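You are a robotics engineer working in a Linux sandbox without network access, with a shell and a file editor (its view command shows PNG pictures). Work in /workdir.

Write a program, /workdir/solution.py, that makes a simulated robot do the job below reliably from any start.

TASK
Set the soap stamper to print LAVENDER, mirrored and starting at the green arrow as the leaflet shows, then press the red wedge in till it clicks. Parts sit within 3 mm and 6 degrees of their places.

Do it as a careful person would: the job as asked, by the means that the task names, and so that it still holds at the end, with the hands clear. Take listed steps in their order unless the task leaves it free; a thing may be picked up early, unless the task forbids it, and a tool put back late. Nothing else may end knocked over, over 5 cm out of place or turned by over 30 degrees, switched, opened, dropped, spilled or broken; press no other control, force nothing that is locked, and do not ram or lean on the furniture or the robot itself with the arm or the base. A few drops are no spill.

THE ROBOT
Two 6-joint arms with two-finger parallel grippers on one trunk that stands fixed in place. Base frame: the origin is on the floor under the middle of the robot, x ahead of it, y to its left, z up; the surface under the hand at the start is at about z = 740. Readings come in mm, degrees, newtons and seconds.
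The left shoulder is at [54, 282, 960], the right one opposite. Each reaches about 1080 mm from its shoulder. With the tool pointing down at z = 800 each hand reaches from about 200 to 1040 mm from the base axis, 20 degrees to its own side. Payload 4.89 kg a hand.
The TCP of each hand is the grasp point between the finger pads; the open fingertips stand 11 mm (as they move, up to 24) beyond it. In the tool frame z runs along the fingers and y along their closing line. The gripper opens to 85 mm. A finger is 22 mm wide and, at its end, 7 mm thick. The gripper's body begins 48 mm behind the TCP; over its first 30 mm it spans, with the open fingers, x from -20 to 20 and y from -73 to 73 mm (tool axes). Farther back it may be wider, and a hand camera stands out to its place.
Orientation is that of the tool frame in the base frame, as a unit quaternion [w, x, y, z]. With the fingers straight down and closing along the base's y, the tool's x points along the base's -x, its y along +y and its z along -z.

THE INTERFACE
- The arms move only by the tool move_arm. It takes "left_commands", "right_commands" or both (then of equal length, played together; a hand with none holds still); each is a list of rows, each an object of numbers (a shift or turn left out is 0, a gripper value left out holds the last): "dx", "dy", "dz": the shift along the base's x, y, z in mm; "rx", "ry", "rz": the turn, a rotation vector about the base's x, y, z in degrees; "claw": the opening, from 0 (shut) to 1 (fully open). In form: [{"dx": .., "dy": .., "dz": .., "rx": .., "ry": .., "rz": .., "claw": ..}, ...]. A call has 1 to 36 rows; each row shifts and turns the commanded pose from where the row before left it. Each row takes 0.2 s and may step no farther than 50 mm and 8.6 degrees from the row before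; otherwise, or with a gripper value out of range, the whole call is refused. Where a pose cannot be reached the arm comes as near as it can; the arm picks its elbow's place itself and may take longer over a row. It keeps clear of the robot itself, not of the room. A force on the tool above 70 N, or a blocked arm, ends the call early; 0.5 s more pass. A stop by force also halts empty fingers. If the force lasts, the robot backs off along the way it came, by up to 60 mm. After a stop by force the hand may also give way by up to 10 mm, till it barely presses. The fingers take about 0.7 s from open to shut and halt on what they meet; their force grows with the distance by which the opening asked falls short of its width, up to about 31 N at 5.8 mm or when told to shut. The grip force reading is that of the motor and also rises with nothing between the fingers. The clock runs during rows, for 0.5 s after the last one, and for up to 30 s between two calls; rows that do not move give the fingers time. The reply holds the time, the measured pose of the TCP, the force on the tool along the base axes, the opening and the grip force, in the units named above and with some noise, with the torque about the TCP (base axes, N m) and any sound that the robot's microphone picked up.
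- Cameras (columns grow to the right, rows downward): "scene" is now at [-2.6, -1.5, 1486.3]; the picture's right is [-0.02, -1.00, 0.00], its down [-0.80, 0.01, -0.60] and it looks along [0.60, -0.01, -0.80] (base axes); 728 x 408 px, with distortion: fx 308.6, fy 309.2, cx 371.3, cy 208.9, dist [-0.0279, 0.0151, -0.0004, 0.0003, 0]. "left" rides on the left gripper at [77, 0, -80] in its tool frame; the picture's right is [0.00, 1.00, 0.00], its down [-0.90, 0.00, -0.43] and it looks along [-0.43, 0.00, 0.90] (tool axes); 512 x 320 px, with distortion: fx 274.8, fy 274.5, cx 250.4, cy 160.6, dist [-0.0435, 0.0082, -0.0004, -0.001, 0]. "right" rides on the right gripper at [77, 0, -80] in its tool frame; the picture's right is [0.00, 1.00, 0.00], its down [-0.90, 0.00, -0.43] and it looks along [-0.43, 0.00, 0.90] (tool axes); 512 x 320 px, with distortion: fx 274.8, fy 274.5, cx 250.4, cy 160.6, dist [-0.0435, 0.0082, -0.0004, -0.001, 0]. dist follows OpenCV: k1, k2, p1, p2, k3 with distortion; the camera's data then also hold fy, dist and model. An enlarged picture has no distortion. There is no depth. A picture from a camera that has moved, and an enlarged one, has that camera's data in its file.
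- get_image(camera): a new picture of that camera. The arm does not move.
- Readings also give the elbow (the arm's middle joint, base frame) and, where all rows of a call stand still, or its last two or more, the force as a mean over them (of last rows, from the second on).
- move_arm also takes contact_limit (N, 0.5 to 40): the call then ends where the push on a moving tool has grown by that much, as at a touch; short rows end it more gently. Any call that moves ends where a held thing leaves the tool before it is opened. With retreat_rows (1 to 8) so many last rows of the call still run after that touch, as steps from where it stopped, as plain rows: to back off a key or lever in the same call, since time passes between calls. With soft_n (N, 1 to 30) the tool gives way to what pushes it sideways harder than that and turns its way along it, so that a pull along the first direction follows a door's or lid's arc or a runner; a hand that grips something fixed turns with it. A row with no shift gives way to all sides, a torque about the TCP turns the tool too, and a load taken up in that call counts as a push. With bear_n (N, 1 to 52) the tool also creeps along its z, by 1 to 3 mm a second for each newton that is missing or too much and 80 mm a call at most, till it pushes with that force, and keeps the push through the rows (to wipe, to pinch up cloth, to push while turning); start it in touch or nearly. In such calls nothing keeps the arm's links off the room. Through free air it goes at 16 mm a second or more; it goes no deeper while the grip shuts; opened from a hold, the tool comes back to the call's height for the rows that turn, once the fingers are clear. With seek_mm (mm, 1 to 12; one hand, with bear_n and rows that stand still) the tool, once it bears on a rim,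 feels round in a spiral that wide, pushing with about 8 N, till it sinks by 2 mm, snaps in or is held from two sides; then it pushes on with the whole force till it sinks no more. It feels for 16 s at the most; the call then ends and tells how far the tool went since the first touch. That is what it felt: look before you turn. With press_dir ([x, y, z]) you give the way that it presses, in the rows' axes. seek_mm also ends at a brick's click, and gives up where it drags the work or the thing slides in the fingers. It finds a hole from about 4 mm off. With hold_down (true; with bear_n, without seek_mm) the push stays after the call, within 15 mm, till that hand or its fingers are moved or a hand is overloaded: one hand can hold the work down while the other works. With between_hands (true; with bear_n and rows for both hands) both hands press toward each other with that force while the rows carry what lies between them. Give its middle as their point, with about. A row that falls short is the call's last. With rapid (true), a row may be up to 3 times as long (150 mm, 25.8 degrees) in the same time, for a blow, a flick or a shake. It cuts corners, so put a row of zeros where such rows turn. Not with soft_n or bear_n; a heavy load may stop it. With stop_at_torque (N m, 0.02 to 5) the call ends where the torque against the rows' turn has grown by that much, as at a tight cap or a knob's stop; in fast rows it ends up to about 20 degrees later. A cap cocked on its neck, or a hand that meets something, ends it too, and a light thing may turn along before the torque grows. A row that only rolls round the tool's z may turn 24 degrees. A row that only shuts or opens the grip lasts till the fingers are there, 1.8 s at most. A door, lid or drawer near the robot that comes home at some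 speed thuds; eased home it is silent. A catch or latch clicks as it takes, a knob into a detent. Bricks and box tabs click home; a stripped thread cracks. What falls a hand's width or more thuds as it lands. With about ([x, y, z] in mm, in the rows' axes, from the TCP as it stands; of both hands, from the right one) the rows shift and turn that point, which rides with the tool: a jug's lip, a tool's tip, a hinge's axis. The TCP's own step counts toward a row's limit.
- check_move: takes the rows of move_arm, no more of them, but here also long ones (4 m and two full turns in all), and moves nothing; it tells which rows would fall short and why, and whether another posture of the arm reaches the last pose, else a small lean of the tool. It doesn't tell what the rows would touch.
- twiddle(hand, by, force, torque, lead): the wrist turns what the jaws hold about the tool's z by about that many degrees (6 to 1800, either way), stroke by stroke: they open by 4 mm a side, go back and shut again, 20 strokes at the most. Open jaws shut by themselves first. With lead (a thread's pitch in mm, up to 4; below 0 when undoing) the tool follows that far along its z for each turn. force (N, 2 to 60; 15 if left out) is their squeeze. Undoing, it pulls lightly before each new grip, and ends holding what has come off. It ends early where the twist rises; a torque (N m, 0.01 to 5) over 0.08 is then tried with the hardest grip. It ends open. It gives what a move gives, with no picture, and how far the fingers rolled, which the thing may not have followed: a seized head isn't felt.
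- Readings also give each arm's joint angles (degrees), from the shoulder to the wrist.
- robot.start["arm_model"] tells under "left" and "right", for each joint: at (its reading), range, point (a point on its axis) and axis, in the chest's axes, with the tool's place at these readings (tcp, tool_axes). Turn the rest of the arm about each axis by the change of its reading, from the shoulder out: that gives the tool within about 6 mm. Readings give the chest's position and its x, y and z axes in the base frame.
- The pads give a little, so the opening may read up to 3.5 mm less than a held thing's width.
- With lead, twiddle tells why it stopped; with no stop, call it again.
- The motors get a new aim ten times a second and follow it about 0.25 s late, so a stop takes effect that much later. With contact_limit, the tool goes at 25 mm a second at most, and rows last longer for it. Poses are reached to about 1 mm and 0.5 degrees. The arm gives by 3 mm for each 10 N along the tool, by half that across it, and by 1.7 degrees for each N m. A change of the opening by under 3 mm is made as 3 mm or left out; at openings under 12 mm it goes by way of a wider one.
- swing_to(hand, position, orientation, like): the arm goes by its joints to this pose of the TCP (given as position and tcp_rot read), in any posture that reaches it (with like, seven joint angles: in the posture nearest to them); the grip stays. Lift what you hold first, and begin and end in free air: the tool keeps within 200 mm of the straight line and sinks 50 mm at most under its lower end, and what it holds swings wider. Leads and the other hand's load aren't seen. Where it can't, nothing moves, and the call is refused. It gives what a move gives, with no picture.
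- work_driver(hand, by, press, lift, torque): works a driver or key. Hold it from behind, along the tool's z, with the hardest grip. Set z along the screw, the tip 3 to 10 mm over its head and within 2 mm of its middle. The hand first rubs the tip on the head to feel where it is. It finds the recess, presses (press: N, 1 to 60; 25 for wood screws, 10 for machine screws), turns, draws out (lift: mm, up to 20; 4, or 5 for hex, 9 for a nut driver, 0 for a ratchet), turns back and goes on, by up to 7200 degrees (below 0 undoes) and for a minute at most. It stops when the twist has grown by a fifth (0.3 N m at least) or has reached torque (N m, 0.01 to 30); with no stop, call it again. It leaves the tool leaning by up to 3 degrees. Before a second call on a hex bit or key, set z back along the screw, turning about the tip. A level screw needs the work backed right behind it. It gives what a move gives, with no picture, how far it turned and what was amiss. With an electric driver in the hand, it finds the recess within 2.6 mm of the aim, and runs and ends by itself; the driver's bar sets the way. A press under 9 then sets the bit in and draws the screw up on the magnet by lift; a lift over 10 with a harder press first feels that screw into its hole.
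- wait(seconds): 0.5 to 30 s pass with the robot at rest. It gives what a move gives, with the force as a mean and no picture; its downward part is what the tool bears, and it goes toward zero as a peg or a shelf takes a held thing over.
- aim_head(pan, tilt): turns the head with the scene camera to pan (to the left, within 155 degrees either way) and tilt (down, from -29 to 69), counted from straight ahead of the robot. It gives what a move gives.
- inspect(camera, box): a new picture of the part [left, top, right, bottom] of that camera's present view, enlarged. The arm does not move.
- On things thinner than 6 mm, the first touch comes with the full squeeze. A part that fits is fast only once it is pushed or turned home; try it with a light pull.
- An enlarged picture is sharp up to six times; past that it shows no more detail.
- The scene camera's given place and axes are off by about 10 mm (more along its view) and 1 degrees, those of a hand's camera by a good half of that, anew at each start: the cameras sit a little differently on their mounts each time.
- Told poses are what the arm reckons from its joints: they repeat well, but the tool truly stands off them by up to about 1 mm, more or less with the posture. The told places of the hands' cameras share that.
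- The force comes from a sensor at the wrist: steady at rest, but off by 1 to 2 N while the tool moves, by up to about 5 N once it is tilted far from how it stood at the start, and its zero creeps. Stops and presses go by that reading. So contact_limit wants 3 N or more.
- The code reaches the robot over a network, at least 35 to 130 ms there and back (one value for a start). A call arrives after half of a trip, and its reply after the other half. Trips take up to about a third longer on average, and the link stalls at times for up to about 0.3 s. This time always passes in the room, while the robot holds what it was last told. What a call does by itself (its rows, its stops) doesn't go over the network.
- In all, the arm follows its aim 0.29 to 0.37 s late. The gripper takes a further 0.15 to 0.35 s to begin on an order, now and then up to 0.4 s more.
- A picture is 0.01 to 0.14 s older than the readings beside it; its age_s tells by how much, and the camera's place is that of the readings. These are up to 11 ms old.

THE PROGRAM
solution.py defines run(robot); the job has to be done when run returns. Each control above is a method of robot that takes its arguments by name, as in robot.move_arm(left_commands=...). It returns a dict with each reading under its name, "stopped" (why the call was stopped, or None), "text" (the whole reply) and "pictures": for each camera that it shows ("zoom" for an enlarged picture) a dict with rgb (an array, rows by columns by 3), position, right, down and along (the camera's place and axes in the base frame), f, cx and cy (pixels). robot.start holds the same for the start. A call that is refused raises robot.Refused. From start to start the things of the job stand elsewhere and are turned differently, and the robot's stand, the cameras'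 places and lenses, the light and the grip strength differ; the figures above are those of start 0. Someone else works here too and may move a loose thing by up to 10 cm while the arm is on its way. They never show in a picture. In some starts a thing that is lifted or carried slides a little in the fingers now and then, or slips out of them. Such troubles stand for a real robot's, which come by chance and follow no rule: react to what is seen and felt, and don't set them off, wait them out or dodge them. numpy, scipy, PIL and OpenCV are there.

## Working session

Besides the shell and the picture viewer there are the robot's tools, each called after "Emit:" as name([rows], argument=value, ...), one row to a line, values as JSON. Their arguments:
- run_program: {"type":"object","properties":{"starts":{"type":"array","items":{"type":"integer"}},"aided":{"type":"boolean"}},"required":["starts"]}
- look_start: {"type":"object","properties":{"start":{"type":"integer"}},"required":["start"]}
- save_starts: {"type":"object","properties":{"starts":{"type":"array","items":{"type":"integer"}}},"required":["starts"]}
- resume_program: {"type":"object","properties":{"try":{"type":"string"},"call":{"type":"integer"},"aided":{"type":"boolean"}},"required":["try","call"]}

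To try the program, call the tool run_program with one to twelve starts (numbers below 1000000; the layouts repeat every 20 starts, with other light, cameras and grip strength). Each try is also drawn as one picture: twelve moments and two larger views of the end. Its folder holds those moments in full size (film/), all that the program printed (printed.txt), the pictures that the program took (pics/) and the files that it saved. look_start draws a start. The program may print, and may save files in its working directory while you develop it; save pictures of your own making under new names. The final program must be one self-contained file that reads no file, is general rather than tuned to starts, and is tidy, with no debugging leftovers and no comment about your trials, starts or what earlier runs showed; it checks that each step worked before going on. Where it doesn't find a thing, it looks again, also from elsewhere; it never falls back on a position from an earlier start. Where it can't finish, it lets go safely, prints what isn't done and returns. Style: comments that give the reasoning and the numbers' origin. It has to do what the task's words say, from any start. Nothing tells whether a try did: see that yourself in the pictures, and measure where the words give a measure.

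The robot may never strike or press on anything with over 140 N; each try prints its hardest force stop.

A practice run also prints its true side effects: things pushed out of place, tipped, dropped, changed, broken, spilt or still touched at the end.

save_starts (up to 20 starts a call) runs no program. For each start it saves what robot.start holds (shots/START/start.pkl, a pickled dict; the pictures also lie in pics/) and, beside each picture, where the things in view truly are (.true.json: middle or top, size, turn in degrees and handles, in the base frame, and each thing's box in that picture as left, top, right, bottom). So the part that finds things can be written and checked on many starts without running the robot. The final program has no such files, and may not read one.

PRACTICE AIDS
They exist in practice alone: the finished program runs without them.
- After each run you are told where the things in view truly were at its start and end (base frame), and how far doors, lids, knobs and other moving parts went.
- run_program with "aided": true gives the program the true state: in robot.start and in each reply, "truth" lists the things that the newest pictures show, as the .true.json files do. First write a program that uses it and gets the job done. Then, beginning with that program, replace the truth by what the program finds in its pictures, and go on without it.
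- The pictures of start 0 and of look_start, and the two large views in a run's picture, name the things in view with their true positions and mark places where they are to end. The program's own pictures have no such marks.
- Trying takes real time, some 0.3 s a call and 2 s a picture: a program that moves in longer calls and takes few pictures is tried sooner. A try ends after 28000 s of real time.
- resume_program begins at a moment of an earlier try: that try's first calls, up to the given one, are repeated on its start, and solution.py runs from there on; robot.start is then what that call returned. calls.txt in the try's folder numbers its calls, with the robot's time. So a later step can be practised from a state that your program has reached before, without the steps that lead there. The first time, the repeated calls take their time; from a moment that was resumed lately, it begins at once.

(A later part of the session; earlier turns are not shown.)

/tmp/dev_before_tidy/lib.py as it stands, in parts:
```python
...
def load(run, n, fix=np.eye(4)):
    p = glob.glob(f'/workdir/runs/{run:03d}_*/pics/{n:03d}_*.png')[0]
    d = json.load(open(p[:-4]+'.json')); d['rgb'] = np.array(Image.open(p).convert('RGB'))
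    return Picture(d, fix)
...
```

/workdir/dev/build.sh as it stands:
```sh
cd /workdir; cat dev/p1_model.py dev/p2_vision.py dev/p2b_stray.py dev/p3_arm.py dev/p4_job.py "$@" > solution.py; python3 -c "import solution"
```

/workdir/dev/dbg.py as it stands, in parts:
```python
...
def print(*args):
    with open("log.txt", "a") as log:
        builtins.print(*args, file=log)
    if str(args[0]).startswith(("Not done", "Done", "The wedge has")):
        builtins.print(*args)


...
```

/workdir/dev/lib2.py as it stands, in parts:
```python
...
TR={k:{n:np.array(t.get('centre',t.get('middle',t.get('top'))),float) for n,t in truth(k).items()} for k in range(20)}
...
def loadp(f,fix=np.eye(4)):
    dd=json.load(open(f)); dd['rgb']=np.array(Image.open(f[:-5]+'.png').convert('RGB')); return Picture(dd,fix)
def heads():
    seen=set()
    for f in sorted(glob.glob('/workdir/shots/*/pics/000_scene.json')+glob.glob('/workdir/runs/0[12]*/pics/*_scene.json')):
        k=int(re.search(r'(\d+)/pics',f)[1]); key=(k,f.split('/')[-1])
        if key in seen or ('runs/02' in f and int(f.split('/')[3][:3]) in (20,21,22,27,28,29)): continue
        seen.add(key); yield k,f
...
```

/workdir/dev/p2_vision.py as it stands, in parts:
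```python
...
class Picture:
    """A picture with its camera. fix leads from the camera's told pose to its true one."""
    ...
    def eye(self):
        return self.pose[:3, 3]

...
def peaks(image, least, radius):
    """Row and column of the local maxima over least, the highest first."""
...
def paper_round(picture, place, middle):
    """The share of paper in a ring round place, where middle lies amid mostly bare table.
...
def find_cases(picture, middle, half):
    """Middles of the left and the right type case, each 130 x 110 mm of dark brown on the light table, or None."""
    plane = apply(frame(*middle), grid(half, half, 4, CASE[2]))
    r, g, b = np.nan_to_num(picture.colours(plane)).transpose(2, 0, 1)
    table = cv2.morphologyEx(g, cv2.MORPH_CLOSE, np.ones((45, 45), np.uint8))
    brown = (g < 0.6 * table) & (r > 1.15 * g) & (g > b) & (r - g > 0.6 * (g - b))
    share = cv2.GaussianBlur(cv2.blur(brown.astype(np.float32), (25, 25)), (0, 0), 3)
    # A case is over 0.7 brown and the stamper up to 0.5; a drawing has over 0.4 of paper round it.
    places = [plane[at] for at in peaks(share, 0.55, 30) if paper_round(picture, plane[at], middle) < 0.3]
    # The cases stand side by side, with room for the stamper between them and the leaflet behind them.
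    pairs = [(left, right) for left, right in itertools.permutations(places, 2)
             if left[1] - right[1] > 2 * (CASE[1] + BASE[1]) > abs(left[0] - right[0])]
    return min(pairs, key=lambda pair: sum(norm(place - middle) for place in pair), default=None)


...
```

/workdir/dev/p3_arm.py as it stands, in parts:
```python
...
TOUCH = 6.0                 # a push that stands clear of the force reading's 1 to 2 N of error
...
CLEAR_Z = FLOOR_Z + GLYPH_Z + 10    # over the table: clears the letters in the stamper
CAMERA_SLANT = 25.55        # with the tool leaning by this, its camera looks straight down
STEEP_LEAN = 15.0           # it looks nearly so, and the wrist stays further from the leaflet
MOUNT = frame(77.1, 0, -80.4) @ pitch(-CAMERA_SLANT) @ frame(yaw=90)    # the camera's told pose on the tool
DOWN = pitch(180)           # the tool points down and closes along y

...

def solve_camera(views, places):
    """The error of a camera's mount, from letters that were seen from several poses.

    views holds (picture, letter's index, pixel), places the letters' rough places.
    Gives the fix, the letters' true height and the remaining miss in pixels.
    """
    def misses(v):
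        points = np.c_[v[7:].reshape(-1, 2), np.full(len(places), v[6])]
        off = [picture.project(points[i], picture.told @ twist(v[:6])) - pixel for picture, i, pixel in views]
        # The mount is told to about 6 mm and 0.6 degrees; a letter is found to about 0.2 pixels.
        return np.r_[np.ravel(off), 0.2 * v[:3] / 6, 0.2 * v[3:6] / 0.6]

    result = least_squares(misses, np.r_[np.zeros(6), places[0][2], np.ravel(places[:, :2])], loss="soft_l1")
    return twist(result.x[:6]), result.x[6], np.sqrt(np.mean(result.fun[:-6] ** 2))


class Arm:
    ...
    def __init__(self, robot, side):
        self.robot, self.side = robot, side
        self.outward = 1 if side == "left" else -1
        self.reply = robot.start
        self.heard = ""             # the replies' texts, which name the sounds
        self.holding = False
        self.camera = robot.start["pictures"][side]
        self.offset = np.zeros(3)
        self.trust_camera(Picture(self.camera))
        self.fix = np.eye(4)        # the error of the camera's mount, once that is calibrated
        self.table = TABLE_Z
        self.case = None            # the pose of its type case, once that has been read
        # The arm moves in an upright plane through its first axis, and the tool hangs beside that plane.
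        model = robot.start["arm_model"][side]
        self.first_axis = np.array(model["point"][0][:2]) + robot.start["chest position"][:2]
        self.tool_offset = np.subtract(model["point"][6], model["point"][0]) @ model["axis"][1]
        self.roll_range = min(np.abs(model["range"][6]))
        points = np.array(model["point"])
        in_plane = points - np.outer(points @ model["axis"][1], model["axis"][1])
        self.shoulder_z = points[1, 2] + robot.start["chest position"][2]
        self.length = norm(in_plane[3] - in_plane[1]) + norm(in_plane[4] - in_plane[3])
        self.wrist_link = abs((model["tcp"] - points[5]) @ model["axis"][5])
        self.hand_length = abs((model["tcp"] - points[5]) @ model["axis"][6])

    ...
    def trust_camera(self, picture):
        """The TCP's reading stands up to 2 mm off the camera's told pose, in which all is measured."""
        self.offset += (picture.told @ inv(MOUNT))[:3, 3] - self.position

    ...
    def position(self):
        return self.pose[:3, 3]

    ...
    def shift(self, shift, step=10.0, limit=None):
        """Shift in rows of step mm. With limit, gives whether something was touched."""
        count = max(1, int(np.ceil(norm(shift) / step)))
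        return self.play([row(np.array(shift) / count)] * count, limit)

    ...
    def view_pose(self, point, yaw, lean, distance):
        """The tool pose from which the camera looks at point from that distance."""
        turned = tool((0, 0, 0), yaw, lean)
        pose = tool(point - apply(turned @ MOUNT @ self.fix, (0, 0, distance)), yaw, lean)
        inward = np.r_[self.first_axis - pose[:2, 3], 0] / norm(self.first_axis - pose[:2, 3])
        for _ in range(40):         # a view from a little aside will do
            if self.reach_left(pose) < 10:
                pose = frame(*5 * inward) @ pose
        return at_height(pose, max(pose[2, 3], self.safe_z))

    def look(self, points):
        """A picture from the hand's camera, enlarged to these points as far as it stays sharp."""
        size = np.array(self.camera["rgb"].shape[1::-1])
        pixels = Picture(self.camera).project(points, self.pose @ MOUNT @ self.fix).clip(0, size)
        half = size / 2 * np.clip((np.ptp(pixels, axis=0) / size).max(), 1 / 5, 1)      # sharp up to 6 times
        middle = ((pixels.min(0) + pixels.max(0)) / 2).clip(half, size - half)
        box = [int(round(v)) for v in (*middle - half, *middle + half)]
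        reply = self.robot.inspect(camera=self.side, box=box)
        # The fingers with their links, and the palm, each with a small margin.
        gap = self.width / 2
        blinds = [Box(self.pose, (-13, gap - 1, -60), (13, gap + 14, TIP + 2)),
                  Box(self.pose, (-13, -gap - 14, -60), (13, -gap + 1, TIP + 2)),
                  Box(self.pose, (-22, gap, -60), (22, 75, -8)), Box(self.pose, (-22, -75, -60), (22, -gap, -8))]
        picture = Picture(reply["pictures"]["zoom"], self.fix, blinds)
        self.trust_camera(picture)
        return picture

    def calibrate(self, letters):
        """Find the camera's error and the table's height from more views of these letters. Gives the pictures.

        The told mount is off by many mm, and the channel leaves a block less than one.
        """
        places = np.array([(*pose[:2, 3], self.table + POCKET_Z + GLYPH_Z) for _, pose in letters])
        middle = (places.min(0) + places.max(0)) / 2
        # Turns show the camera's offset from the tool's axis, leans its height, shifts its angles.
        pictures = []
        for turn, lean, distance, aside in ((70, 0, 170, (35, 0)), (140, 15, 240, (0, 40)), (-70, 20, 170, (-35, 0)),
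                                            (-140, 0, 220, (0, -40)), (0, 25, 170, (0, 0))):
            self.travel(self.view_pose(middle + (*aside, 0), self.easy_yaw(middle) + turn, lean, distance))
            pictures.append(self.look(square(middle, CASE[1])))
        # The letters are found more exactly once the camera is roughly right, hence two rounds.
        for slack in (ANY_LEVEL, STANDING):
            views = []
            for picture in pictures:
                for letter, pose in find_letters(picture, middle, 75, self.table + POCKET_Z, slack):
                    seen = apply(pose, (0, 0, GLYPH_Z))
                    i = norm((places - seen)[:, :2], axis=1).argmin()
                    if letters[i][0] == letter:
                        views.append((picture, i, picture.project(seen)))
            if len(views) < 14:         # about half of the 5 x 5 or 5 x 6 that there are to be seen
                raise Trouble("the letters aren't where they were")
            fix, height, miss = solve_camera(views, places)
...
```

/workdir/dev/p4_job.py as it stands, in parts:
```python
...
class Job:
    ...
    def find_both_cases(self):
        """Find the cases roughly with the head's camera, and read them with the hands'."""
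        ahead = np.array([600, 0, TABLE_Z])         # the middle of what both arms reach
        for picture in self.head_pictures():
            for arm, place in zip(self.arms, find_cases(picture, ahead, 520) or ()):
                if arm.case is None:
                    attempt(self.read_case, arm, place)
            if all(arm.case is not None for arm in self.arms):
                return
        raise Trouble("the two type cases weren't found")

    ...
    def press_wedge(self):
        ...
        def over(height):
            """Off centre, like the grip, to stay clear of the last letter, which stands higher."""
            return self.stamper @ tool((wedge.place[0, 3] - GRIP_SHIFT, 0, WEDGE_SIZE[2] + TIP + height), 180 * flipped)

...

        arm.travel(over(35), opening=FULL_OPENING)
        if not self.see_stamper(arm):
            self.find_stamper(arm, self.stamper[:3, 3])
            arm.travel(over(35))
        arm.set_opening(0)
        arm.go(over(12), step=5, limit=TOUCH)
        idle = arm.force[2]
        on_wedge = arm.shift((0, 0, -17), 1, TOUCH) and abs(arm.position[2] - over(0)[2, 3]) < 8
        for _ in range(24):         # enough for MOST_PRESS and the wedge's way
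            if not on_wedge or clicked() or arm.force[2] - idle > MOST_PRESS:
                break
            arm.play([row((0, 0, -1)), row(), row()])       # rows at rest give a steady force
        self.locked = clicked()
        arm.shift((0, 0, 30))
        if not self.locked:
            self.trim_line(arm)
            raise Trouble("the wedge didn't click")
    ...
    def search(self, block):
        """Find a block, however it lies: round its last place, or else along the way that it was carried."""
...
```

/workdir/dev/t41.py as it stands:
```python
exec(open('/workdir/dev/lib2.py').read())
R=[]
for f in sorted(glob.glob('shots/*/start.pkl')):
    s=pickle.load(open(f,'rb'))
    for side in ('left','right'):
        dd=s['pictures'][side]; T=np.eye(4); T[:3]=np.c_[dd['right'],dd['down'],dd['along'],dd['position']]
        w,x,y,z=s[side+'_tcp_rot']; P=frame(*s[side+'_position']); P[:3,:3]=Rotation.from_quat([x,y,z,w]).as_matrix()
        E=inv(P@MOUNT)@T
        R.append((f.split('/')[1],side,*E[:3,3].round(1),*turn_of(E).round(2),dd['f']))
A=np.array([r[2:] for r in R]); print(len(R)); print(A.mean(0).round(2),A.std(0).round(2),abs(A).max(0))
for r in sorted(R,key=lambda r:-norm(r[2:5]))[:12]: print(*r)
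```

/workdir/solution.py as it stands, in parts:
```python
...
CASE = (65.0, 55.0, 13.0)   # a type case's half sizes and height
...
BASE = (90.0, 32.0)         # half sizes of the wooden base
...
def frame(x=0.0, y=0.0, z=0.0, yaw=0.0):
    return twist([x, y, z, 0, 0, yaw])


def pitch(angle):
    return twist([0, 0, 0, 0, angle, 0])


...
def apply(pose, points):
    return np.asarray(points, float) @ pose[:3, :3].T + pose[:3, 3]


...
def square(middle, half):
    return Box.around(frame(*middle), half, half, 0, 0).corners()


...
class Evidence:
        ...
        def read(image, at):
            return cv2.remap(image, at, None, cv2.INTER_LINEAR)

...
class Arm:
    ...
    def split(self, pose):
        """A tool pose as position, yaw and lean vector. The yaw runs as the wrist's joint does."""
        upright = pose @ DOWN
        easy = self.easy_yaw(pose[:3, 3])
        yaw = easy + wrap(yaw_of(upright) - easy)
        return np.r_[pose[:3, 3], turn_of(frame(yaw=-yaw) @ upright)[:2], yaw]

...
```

```bash
cd /workdir && python3 - <<'EOF'
def sub(p,*pairs):
    s=open(p).read()
    for a,b in pairs:
        assert s.count(a)==1,(p,a,s.count(a)); s=s.replace(a,b)
    open(p,'w').write(s)
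sub('dev/p2_vision.py',
('''    """Middles of the left and the right type case, each 130 x 110 mm of dark brown on the light table, or None."""''',
 '''    """Middles of the left and the right type case, each 130 x 110 mm of dark brown on the light table, or none."""'''),
('''    # A case is over 0.7 brown and the stamper up to 0.5; a drawing has over 0.4 of paper round it.
    places = [plane[at] for at in peaks(share, 0.55, 30) if paper_round(picture, plane[at], middle) < 0.3]
    # The cases stand side by side, with room for the stamper between them and the leaflet behind them.
    pairs = [(left, right) for left, right in itertools.permutations(places, 2)
             if left[1] - right[1] > 2 * (CASE[1] + BASE[1]) > abs(left[0] - right[0])]
    return min(pairs, key=lambda pair: sum(norm(place - middle) for place in pair), default=None)
''','''    # A case is over 0.7 brown and the stamper under 0.6; a drawing has over 0.4 of paper round it.
    spots = [at for at in peaks(share, 0.6, 30) if paper_round(picture, plane[at], middle) < 0.3]
    # The cases stand side by side, with room for the stamper between them and the leaflet behind them.
    x, y = plane[..., 0], plane[..., 1]
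    pairs = [(left, right) for left, right in itertools.permutations(spots, 2)
             if y[left] - y[right] > 2 * (CASE[1] + BASE[1]) > abs(x[left] - x[right])]
    worth = share - norm(plane - middle, axis=-1) / 2000        # of two alike, the one nearer the middle
    return [plane[at] for at in max(pairs, key=lambda pair: worth[pair[0]] + worth[pair[1]], default=())]
'''))
sub('dev/p4_job.py',
("zip(self.arms, find_cases(picture, ahead, 520) or ()):","zip(self.arms, find_cases(picture, ahead, 520)):"),
("""        on_wedge = arm.shift((0, 0, -17), 1, TOUCH) and abs(arm.position[2] - over(0)[2, 3]) < 8
""","""        on_wedge = arm.shift((0, 0, -20), 1, TOUCH) and abs(arm.position[2] - over(0)[2, 3]) < 8
"""))
sub('dev/p3_arm.py',
('''CAMERA_SLANT = 25.55        # with the tool leaning by this, its camera looks straight down
STEEP_LEAN = 15.0           # it looks nearly so, and the wrist stays further from the leaflet
MOUNT = frame(77.1, 0, -80.4) @ pitch(-CAMERA_SLANT) @ frame(yaw=90)    # the camera's told pose on the tool
''','''STEEP_LEAN = 15.0           # the camera then looks within 11 degrees of straight down, the wrist off the leaflet
'''),
('''def solve_camera(views, places):''','''def solve_tcp(pictures, readings):
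    """The TCP's place in the camera's told frame, from its readings beside pictures at several turns.

    That place turns with the camera, and so can be told from the readings' own offset, which is level and stays put.
    """
    ways = np.vstack([np.c_[picture.told[:3, :3], np.eye(3, 2)] for picture in pictures])
    gaps = np.array(readings) - [picture.told[:3, 3] for picture in pictures]
    return np.linalg.lstsq(ways, gaps.ravel(), rcond=None)[0][:3]


def solve_camera(views, places):'''),
('''        self.trust_camera(Picture(self.camera))
        self.fix = np.eye(4)        # the error of the camera's mount, once that is calibrated
''','''        self.mount = inv(self.pose) @ Picture(self.camera).told     # the camera's told pose on the tool
        self.fix = np.eye(4)        # its error, once that is calibrated
'''),
("        self.offset += (picture.told @ inv(MOUNT))[:3, 3] - self.position","        self.offset += (picture.told @ inv(self.mount))[:3, 3] - self.position"),
("apply(turned @ MOUNT @ self.fix,","apply(turned @ self.mount @ self.fix,"),
("self.pose @ MOUNT @ self.fix)","self.pose @ self.mount @ self.fix)"),
('''        pictures = []
        for turn,''','''        pictures, readings = [], []
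        for turn,'''),
('''            pictures.append(self.look(square(middle, CASE[1])))
''','''            pictures.append(self.look(square(middle, CASE[1])))
            readings.append(self.reply[self.side + "_position"])
        self.mount[:3, 3] = -self.mount[:3, :3] @ solve_tcp(pictures, readings)
        self.trust_camera(pictures[-1])
'''))
EOF
grep -n "MOUNT\|CAMERA_SLANT" dev/p*.py dev/lib*.py dev/dbg.py dev/h_*.py; sh dev/build.sh; awk 'length>120' solution.py
cat > dev/t45.py <<'EOF'
exec(open('/workdir/dev/lib2.py').read())
MOUNT = frame(77.1, 0, -80.4) @ pitch(-25.55) @ frame(yaw=90)
class P:
    def __init__(s,t): s.told=t
for f in sorted(glob.glob('runs/035_*/mount.pkl')):
    for side,L in pickle.load(open(f,'rb')).items():
        t=solve_tcp([P(l[2]) for l in L[1:6]],[l[0][:3,3] for l in L[1:6]])
        t2=solve_tcp([P(l[2]) for l in L],[l[0][:3,3] for l in L])
        print(f,side,(-MOUNT[:3,:3]@t-MOUNT[:3,3]).round(2),(-MOUNT[:3,:3]@t2-MOUNT[:3,3]).round(2))
EOF
python3 dev/t45.py
```

```text
dev/lib.py:45:            p=Picture(dd,fx); p.tool=p.told@inv(MOUNT); p.side=side; p.width=float(w); p.table=tb; p.kind=kind; p.flipped=flipped; p.stamper=st; p.line=line
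runs/035_start231/mount.pkl left [ 2.72 -0.02  0.97] [ 2.69 -0.03  1.05]
runs/035_start231/mount.pkl right [0.   0.08 0.27] [-0.02  0.01  0.2 ]
runs/035_start257/mount.pkl left [ 0.16  0.01 -0.27] [ 0.08  0.02 -0.22]
runs/035_start257/mount.pkl right [-5.14  0.01 11.14] [-5.21 -0.13 11.15]
runs/035_start3030/mount.pkl left [ 0.08  0.21 -0.2 ] [ 0.12  0.16 -0.21]
runs/035_start3030/mount.pkl right [0.07 0.17 0.16] [0.09 0.08 0.12]
runs/035_start4018/mount.pkl left [-0.16  0.02 -0.08] [-0.05 -0.03 -0.13]
runs/035_start4018/mount.pkl right [-3.52 -0.12  7.52] [-3.41 -0.19  7.53]
```

```bash
cd /workdir && sed -i '1a MOUNT_NOMINAL=None' dev/lib.py && sed -i '/^MOUNT_NOMINAL=None/d' dev/lib.py && cat >> dev/lib2.py <<'EOF'
MOUNT = frame(77.1, 0, -80.4) @ pitch(-25.55) @ frame(yaw=90)
EOF
cat > dev/t46.py <<'EOF'
exec(open('/workdir/dev/lib2.py').read())
def head(a):
    k,f=a; c=TR[k%20]; pair=find_cases(loadp(f),np.array([600,0,740.]),520)
    return (999 if not pair else round(max(norm((q-c[n])[:2]) for q,n in zip(pair,('left type case','right type case')))),k)
if __name__=='__main__':
    H=list(heads())+[(int(re.search(r'start(\d+)',f)[1]),f) for f in sorted(glob.glob('runs/03[0-2]*/pics/*_scene.json'))]
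    with Pool(2) as P: R=sorted(P.map(head,H))
    print(len(R),R[-8:])
EOF
OMP_NUM_THREADS=1 python3 dev/t46.py
```

```text
203 [(36, 218), (36, 2019), (36, 3025), (37, 203), (38, 3023), (40, 1005), (41, 2022), (42, 3027)]
```

Emit:
run_program(starts=[4018,257,231,4016])

```text
start 4018: the program ran to its end; ended at 535 s after 282 calls; force stops 0; side effects: none; picture: runs/036_start4018/film.png
truly, at the start (base frame, mm): stamper block middle [583.0, 43.0, 763.0], turned -165.0 degrees; letter l block middle [595.0, 205.0, 761.0], turned -96.0 degrees; letter a block middle [655.0, 279.0, 761.0], turned -96.0 degrees; letter v block middle [585.0, -120.0, 761.0], turned -84.0 degrees; letter e block middle [603.0, 284.0, 761.0], turned -96.0 degrees; letter n block middle [637.0, -114.0, 761.0], turned -84.0 degrees; letter d block middle [651.0, 239.0, 761.0], turned -96.0 degrees; letter e block middle [647.0, 199.0, 761.0], turned -96.0 degrees; letter r block middle [645.0, -194.0, 761.0], turned -84.0 degrees; red wedge middle [593.0, -199.0, 759.0], turned -84.0 degrees; letter y block middle [589.0, -159.0, 761.0], turned -84.0 degrees; letter p block middle [641.0, -154.0, 761.0], turned -84.0 degrees; right type case middle [615.0, -157.0, 746.0], turned -84.0 degrees; letter f block middle [599.0, 244.0, 761.0], turned -96.0 degrees; left type case middle [625.0, 242.0, 746.0], turned -96.0 degrees; stamp leaflet middle [842.0, 89.0, 873.0], turned -88.0 degrees
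truly, at the end (base frame, mm): stamper block middle [583.0, 43.0, 763.0], turned -165.0 degrees; letter l block middle [525.0, 27.0, 789.0], turned -165.0 degrees; letter a block middle [539.0, 31.0, 789.0], turned -165.0 degrees; letter v block middle [554.0, 34.0, 789.0], turned -165.0 degrees; letter e block middle [612.0, 51.0, 789.0], turned -165.0 degrees; letter n block middle [583.0, 42.0, 789.0], turned -165.0 degrees; letter d block middle [597.0, 46.0, 789.0], turned -165.0 degrees; letter e block middle [568.0, 39.0, 789.0], turned -165.0 degrees; letter r block middle [626.0, 54.0, 789.0], turned -165.0 degrees; red wedge middle [642.0, 58.0, 788.0], turned -165.0 degrees; letter f block middle [599.0, 244.0, 761.0], turned -96.0 degrees; left type case middle [625.0, 242.0, 746.0], turned -96.0 degrees; letter y block middle [589.0, -159.0, 761.0], turned -84.0 degrees; right type case middle [615.0, -157.0, 746.0], turned -84.0 degrees; letter p block middle [641.0, -154.0, 761.0], turned -84.0 degrees
The left case holds L F A E D E
The right case holds V Y N R P wedge
L is set
A is set
V is set
E is set
N is set
D is set
E is set
R is set
wedge is set
Done: the line reads LAVENDER, and the wedge has clicked

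start 257: the program ran to its end; ended at 528 s after 287 calls; force stops 0; side effects: none; picture: runs/036_start257/film.png
truly, at the start (base frame, mm): stamper block middle [578.0, 3.0, 763.0], turned 47.0 degrees; letter l block middle [540.0, 154.0, 761.0], turned -95.0 degrees; letter a block middle [598.0, 229.0, 761.0], turned -95.0 degrees; letter v block middle [537.0, -173.0, 761.0], turned -79.0 degrees; letter e block middle [547.0, 234.0, 761.0], turned -95.0 degrees; letter n block middle [588.0, -163.0, 761.0], turned -79.0 degrees; letter d block middle [595.0, 189.0, 761.0], turned -95.0 degrees; letter e block middle [591.0, 149.0, 761.0], turned -95.0 degrees; letter r block middle [603.0, -242.0, 761.0], turned -79.0 degrees; red wedge middle [552.0, -252.0, 759.0], turned -79.0 degrees; letter y block middle [544.0, -212.0, 761.0], turned -79.0 degrees; letter f block middle [543.0, 194.0, 761.0], turned -95.0 degrees; letter p block middle [596.0, -203.0, 761.0], turned -79.0 degrees; left type case middle [569.0, 191.0, 746.0], turned -95.0 degrees; right type case middle [570.0, -208.0, 746.0], turned -79.0 degrees; stamp leaflet middle [838.0, -88.0, 873.0], turned -87.0 degrees
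truly, at the end (base frame, mm): stamper block middle [578.0, 3.0, 763.0], turned 47.0 degrees; letter l block middle [619.0, 47.0, 789.0], turned 47.0 degrees; letter a block middle [609.0, 36.0, 789.0], turned 47.0 degrees; letter v block middle [598.0, 25.0, 789.0], turned 47.0 degrees; letter e block middle [588.0, 14.0, 789.0], turned 47.0 degrees; letter n block middle [578.0, 3.0, 789.0], turned 47.0 degrees; letter d block middle [568.0, -8.0, 789.0], turned 47.0 degrees; letter e block middle [558.0, -19.0, 789.0], turned 47.0 degrees; letter r block middle [547.0, -30.0, 789.0], turned 47.0 degrees; red wedge middle [536.0, -41.0, 788.0], turned 46.0 degrees; letter y block middle [544.0, -212.0, 761.0], turned -79.0 degrees; letter f block middle [543.0, 194.0, 761.0], turned -95.0 degrees; right type case middle [570.0, -208.0, 746.0], turned -79.0 degrees; letter p block middle [596.0, -203.0, 761.0], turned -79.0 degrees; left type case middle [569.0, 191.0, 746.0], turned -95.0 degrees
The left case holds F A L E D E
The right case holds Y V N P R wedge
L is set
A is set
V is set
E is set
N is set
D is set
E is set
R is set
wedge is set
Done: the line reads LAVENDER, and the wedge has clicked

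start 231: the program ran to its end; ended at 531 s after 282 calls; force stops 0; side effects: none; picture: runs/036_start231/film.png
truly, at the start (base frame, mm): stamper block middle [586.0, -24.0, 763.0], turned 31.0 degrees; letter l block middle [592.0, 158.0, 761.0], turned -92.0 degrees; letter a block middle [646.0, 236.0, 761.0], turned -92.0 degrees; letter v block middle [578.0, -167.0, 761.0], turned -88.0 degrees; letter e block middle [594.0, 238.0, 761.0], turned -92.0 degrees; letter n block middle [630.0, -165.0, 761.0], turned -88.0 degrees; letter d block middle [645.0, 196.0, 761.0], turned -92.0 degrees; letter e block middle [644.0, 156.0, 761.0], turned -92.0 degrees; letter r block middle [633.0, -245.0, 761.0], turned -88.0 degrees; red wedge middle [581.0, -247.0, 759.0], turned -88.0 degrees; letter p block middle [632.0, -205.0, 761.0], turned -88.0 degrees; letter y block middle [580.0, -207.0, 761.0], turned -88.0 degrees; right type case middle [606.0, -206.0, 746.0], turned -88.0 degrees; letter f block middle [593.0, 198.0, 761.0], turned -92.0 degrees; stamp leaflet middle [845.0, -88.0, 873.0], turned -88.0 degrees; left type case middle [619.0, 197.0, 746.0], turned -92.0 degrees
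truly, at the end (base frame, mm): stamper block middle [586.0, -24.0, 763.0], turned 31.0 degrees; letter l block middle [637.0, 8.0, 789.0], turned 31.0 degrees; letter a block middle [624.0, 0.0, 789.0], turned 31.0 degrees; letter v block middle [612.0, -8.0, 789.0], turned 31.0 degrees; letter e block middle [599.0, -16.0, 789.0], turned 31.0 degrees; letter n block middle [586.0, -24.0, 789.0], turned 31.0 degrees; letter d block middle [573.0, -32.0, 789.0], turned 31.0 degrees; letter e block middle [561.0, -40.0, 789.0], turned 31.0 degrees; letter r block middle [548.0, -47.0, 789.0], turned 32.0 degrees; red wedge middle [534.0, -55.0, 788.0], turned 32.0 degrees; letter y block middle [580.0, -207.0, 761.0], turned -88.0 degrees; letter f block middle [593.0, 198.0, 761.0], turned -92.0 degrees; right type case middle [606.0, -206.0, 746.0], turned -88.0 degrees; letter p block middle [632.0, -205.0, 761.0], turned -88.0 degrees; left type case middle [619.0, 197.0, 746.0], turned -92.0 degrees
The left case holds L E F A D E
The right case holds Y V P R N wedge
L is set
A is set
V is set
E is set
N is set
D is set
E is set
R is set
wedge is set
Done: the line reads LAVENDER, and the wedge has clicked

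start 4016: the program ran to its end; ended at 507 s after 280 calls; force stops 0; side effects: none; picture: runs/036_start4016/film.png
truly, at the start (base frame, mm): stamper block middle [530.0, -15.0, 763.0], turned -95.0 degrees; letter l block middle [526.0, 156.0, 761.0], turned -92.0 degrees; letter a block middle [581.0, 234.0, 761.0], turned -92.0 degrees; letter v block middle [550.0, -165.0, 761.0], turned -91.0 degrees; letter e block middle [529.0, 236.0, 761.0], turned -92.0 degrees; letter n block middle [602.0, -166.0, 761.0], turned -91.0 degrees; letter d block middle [579.0, 194.0, 761.0], turned -92.0 degrees; letter e block middle [578.0, 154.0, 761.0], turned -92.0 degrees; letter r block middle [601.0, -246.0, 761.0], turned -91.0 degrees; red wedge middle [549.0, -245.0, 759.0], turned -91.0 degrees; letter y block middle [549.0, -205.0, 761.0], turned -91.0 degrees; letter p block middle [601.0, -206.0, 761.0], turned -91.0 degrees; right type case middle [575.0, -205.0, 746.0], turned -91.0 degrees; letter f block middle [527.0, 196.0, 761.0], turned -92.0 degrees; left type case middle [553.0, 195.0, 746.0], turned -92.0 degrees
truly, at the end (base frame, mm): stamper block middle [530.0, -15.0, 763.0], turned -95.0 degrees; letter l block middle [525.0, -75.0, 789.0], turned -95.0 degrees; letter a block middle [527.0, -61.0, 789.0], turned -95.0 degrees; letter v block middle [528.0, -46.0, 789.0], turned -95.0 degrees; letter e block middle [529.0, -31.0, 789.0], turned -95.0 degrees; letter n block middle [531.0, -16.0, 789.0], turned -95.0 degrees; letter d block middle [532.0, -1.0, 789.0], turned -95.0 degrees; letter e block middle [533.0, 14.0, 789.0], turned -95.0 degrees; letter r block middle [535.0, 29.0, 789.0],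 turned -95.0 degrees; red wedge middle [536.0, 45.0, 788.0], turned -95.0 degrees; letter y block middle [549.0, -205.0, 761.0], turned -91.0 degrees; letter f block middle [527.0, 196.0, 761.0], turned -92.0 degrees; letter p block middle [601.0, -206.0, 761.0], turned -91.0 degrees; right type case middle [575.0, -205.0, 746.0], turned -91.0 degrees; left type case middle [553.0, 195.0, 746.0], turned -92.0 degrees
The left case holds E D L F E A
The right case holds V R P N wedge Y
L is set
A is set
V is set
E is set
N is set
D is set
E is set
R is set
wedge is set
Done: the line reads LAVENDER, and the wedge has clicked
```

Emit:
save_starts(starts=[7000,7001,7002,7003,7004,7005,7006,7007,7008,7009,7010,7011,7012,7013,7014,7015,7016,7017,7018,7019])

```text
shots/7000: start.pkl, pics/000_scene.true.json, pics/000_right.true.json, pics/000_left.true.json
shots/7001: start.pkl, pics/000_scene.true.json, pics/000_right.true.json, pics/000_left.true.json
shots/7002: start.pkl, pics/000_scene.true.json, pics/000_right.true.json, pics/000_left.true.json
shots/7003: start.pkl, pics/000_scene.true.json, pics/000_right.true.json, pics/000_left.true.json
shots/7004: start.pkl, pics/000_scene.true.json, pics/000_right.true.json, pics/000_left.true.json
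shots/7005: start.pkl, pics/000_scene.true.json, pics/000_right.true.json, pics/000_left.true.json
shots/7006: start.pkl, pics/000_scene.true.json, pics/000_right.true.json, pics/000_left.true.json
shots/7007: start.pkl, pics/000_scene.true.json, pics/000_right.true.json, pics/000_left.true.json
shots/7008: start.pkl, pics/000_scene.true.json, pics/000_right.true.json, pics/000_left.true.json
shots/7009: start.pkl, pics/000_scene.true.json, pics/000_right.true.json, pics/000_left.true.json
shots/7010: start.pkl, pics/000_scene.true.json, pics/000_right.true.json, pics/000_left.true.json
shots/7011: start.pkl, pics/000_scene.true.json, pics/000_right.true.json, pics/000_left.true.json
shots/7012: start.pkl, pics/000_scene.true.json, pics/000_right.true.json, pics/000_left.true.json
shots/7013: start.pkl, pics/000_scene.true.json, pics/000_right.true.json, pics/000_left.true.json
shots/7014: start.pkl, pics/000_scene.true.json, pics/000_right.true.json, pics/000_left.true.json
shots/7015: start.pkl, pics/000_scene.true.json, pics/000_right.true.json, pics/000_left.true.json
shots/7016: start.pkl, pics/000_scene.true.json, pics/000_right.true.json, pics/000_left.true.json
shots/7017: start.pkl, pics/000_scene.true.json, pics/000_right.true.json, pics/000_left.true.json
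shots/7018: start.pkl, pics/000_scene.true.json, pics/000_right.true.json, pics/000_left.true.json
shots/7019: start.pkl, pics/000_scene.true.json, pics/000_right.true.json, pics/000_left.true.json
```

Emit:
save_starts(starts=[81020,81021,81022,81023,81024,81025,81026,81027,81028,81029,81030,81031,81032,81033,81034,81035,81036,81037,81038,81039])

```text
shots/81020: start.pkl, pics/000_scene.true.json, pics/000_right.true.json, pics/000_left.true.json
shots/81021: start.pkl, pics/000_scene.true.json, pics/000_right.true.json, pics/000_left.true.json
shots/81022: start.pkl, pics/000_scene.true.json, pics/000_right.true.json, pics/000_left.true.json
shots/81023: start.pkl, pics/000_scene.true.json, pics/000_right.true.json, pics/000_left.true.json
shots/81024: start.pkl, pics/000_scene.true.json, pics/000_right.true.json, pics/000_left.true.json
shots/81025: start.pkl, pics/000_scene.true.json, pics/000_right.true.json, pics/000_left.true.json
shots/81026: start.pkl, pics/000_scene.true.json, pics/000_right.true.json, pics/000_left.true.json
shots/81027: start.pkl, pics/000_scene.true.json, pics/000_right.true.json, pics/000_left.true.json
shots/81028: start.pkl, pics/000_scene.true.json, pics/000_right.true.json, pics/000_left.true.json
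shots/81029: start.pkl, pics/000_scene.true.json, pics/000_right.true.json, pics/000_left.true.json
shots/81030: start.pkl, pics/000_scene.true.json, pics/000_right.true.json, pics/000_left.true.json
shots/81031: start.pkl, pics/000_scene.true.json, pics/000_right.true.json, pics/000_left.true.json
shots/81032: start.pkl, pics/000_scene.true.json, pics/000_right.true.json, pics/000_left.true.json
shots/81033: start.pkl, pics/000_scene.true.json, pics/000_right.true.json, pics/000_left.true.json
shots/81034: start.pkl, pics/000_scene.true.json, pics/000_right.true.json, pics/000_left.true.json
shots/81035: start.pkl, pics/000_scene.true.json, pics/000_right.true.json, pics/000_left.true.json
shots/81036: start.pkl, pics/000_scene.true.json, pics/000_right.true.json, pics/000_left.true.json
shots/81037: start.pkl, pics/000_scene.true.json, pics/000_right.true.json, pics/000_left.true.json
shots/81038: start.pkl, pics/000_scene.true.json, pics/000_right.true.json, pics/000_left.true.json
shots/81039: start.pkl, pics/000_scene.true.json, pics/000_right.true.json, pics/000_left.true.json
```

Emit:
save_starts(starts=[650040,650041,650042,650043,650044,650045,650046,650047,650048,650049,650050,650051,650052,650053,650054,650055,650056,650057,650058,650059])

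```text
shots/650040: start.pkl, pics/000_scene.true.json, pics/000_right.true.json, pics/000_left.true.json
shots/650041: start.pkl, pics/000_scene.true.json, pics/000_right.true.json, pics/000_left.true.json
shots/650042: start.pkl, pics/000_scene.true.json, pics/000_right.true.json, pics/000_left.true.json
shots/650043: start.pkl, pics/000_scene.true.json, pics/000_right.true.json, pics/000_left.true.json
shots/650044: start.pkl, pics/000_scene.true.json, pics/000_right.true.json, pics/000_left.true.json
shots/650045: start.pkl, pics/000_scene.true.json, pics/000_right.true.json, pics/000_left.true.json
shots/650046: start.pkl, pics/000_scene.true.json, pics/000_right.true.json, pics/000_left.true.json
shots/650047: start.pkl, pics/000_scene.true.json, pics/000_right.true.json, pics/000_left.true.json
shots/650048: start.pkl, pics/000_scene.true.json, pics/000_right.true.json, pics/000_left.true.json
shots/650049: start.pkl, pics/000_scene.true.json, pics/000_right.true.json, pics/000_left.true.json
shots/650050: start.pkl, pics/000_scene.true.json, pics/000_right.true.json, pics/000_left.true.json
shots/650051: start.pkl, pics/000_scene.true.json, pics/000_right.true.json, pics/000_left.true.json
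shots/650052: start.pkl, pics/000_scene.true.json, pics/000_right.true.json, pics/000_left.true.json
shots/650053: start.pkl, pics/000_scene.true.json, pics/000_right.true.json, pics/000_left.true.json
shots/650054: start.pkl, pics/000_scene.true.json, pics/000_right.true.json, pics/000_left.true.json
shots/650055: start.pkl, pics/000_scene.true.json, pics/000_right.true.json, pics/000_left.true.json
shots/650056: start.pkl, pics/000_scene.true.json, pics/000_right.true.json, pics/000_left.true.json
shots/650057: start.pkl, pics/000_scene.true.json, pics/000_right.true.json, pics/000_left.true.json
shots/650058: start.pkl, pics/000_scene.true.json, pics/000_right.true.json, pics/000_left.true.json
shots/650059: start.pkl, pics/000_scene.true.json, pics/000_right.true.json, pics/000_left.true.json
```

```bash
cd /workdir && cp solution.py /tmp/solution_v4.py && python3 dev/leaflet.py runs/036_*; python3 dev/t41.py | head -9; OMP_NUM_THREADS=1 python3 dev/t46.py; cat > dev/t47.py <<'EOF'
exec(open('/workdir/dev/lib2.py').read())
np.set_printoptions(suppress=True,linewidth=200,precision=3)
V={}
for f in sorted(glob.glob('shots/*/start.pkl')):
    s=pickle.load(open(f,'rb')); k=int(f.split('/')[1])
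    for key,v in s.items():
        if key in('pictures','text','arm_model','stopped','truth'): continue
        V.setdefault(key,[]).append((k,np.ravel(v)))
    for c,p in s['pictures'].items():
        for key in ('f','cx','cy','dist','position'): V.setdefault(c+' '+key,[]).append((k,np.ravel(p[key])))
        V.setdefault(c+' shape',[]).append((k,np.array(p['rgb'].shape)))
        V.setdefault(c+' mean',[]).append((k,p['rgb'].mean((0,1))))
for key,L in V.items():
    A=np.array([v for _,v in L],float); print(key,len(A),A.min(0),A.max(0))
EOF
python3 dev/t47.py
```

```text
036_start231 0.01; 036_start257 0.04; 036_start4016 0.03; 036_start4018 0.02
368
[  0.02   0.14   0.11   0.06   0.    -0.01 274.8 ] [0.99 1.03 0.98 0.06 0.06 0.06 0.  ] [  2.     5.6   13.1    0.22   0.17   0.17 274.8 ]
257 right 0.5 1.6 13.1 0.07 -0.03 -0.0 274.8
4018 right 0.5 0.7 8.6 0.04 -0.04 0.0 274.8
81023 left 0.2 -5.6 -0.8 -0.01 0.05 0.05 274.8
231 left -0.8 -3.9 -1.0 0.18 0.11 0.02 274.8
7012 left -0.6 1.1 2.5 0.08 -0.0 -0.01 274.8
4014 left 0.0 1.3 2.2 0.09 -0.0 0.02 274.8
4015 left -0.7 -2.1 0.6 0.05 -0.01 0.08 274.8
263 [(36, 650048), (37, 203), (38, 3023), (40, 1005), (41, 2022), (41, 81034), (42, 3027), (48, 650044)]
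time 184 [0.] [0.]
left_position 184 [481.2 149.8 991.6] [ 725.6  495.1 1100.5]
left_tcp_rot 184 [-0.002 -0.002  1.    -0.002] [0.002 0.002 1.    0.001]
left_force 184 [0. 0. 0.] [0. 0. 0.]
left_wrist_torque 184 [0. 0. 0.] [0. 0. 0.]
left_width 184 [85.] [85.3]
left_grip_force 184 [0.] [0.3]
left_joint angles 184 [-21.7 -11.6   0.   79.6  95.   89.8 -21.7] [ 15.3  24.3   0.  117.2 112.4  90.2  15.3]
left_elbow 184 [ -23.1  387.8 1346.9] [ 234.1  442.  1385.2]
right_position 184 [ 508.  -408.8  992.3] [ 688.5  -68.3 1100.3]
right_tcp_rot 184 [-0.001 -0.004  1.    -0.002] [0.002 0.002 1.    0.002]
right_force 184 [0. 0. 0.] [0. 0. 0.]
right_wrist_torque 184 [0. 0. 0.] [0. 0. 0.]
right_width 184 [85.] [85.3]
right_grip_force 184 [0.] [0.2]
right_joint angles 184 [-11.6  -3.1   0.   79.2  94.7  89.8 -11.6] [ 22.6  25.6   0.  107.3 111.4  90.2  22.6]
right_elbow 184 [  35.9 -435.9 1342.9] [ 231.1 -353.  1385.1]
chest position 184 [ -0.2  -0.2 959.7] [  0.3   0.3 960.2]
chest axes 184 [ 1.  0.  0. -0.  1.  0.  0.  0.  1.] [1. 0. 0. 0. 1. 0. 0. 0. 1.]
head pan, tilt 184 [-30.7  48. ] [11.1 56.4]
scene f 184 [251.7] [354.2]
scene cx 184 [371.3] [371.3]
scene cy 184 [208.9] [208.9]
scene dist 184 [-0.028  0.015 -0.     0.     0.   ] [-0.028  0.015 -0.     0.     0.   ]
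scene position 184 [ -15.3  -41.9 1476.5] [   3.3   16.3 1493.6]
scene shape 184 [408. 728.   3.] [408. 728.   3.]
scene mean 184 [ 99.339 100.354  92.417] [173.336 167.598 154.384]
right f 184 [274.8] [274.8]
right cx 184 [250.4] [250.4]
right cy 184 [160.6] [160.6]
right dist 184 [-0.043  0.008 -0.    -0.001  0.   ] [-0.043  0.008 -0.    -0.001  0.   ]
right position 184 [ 429.7 -407.4 1072.6] [ 612.2  -69.7 1180.3]
right shape 184 [320. 512.   3.] [320. 512.   3.]
right mean 184 [95.428 85.056 68.855] [187.832 178.221 149.387]
left f 184 [274.8] [274.8]
left cx 184 [250.4] [250.4]
left cy 184 [160.6] [160.6]
left dist 184 [-0.043  0.008 -0.    -0.001  0.   ] [-0.043  0.008 -0.    -0.001  0.   ]
left position 184 [ 404.1  150.  1072.1] [ 647.2  494.5 1180.8]
left shape 184 [320. 512.   3.] [320. 512.   3.]
left mean 184 [96.055 91.227 70.   ] [201.569 183.048 150.746]
```

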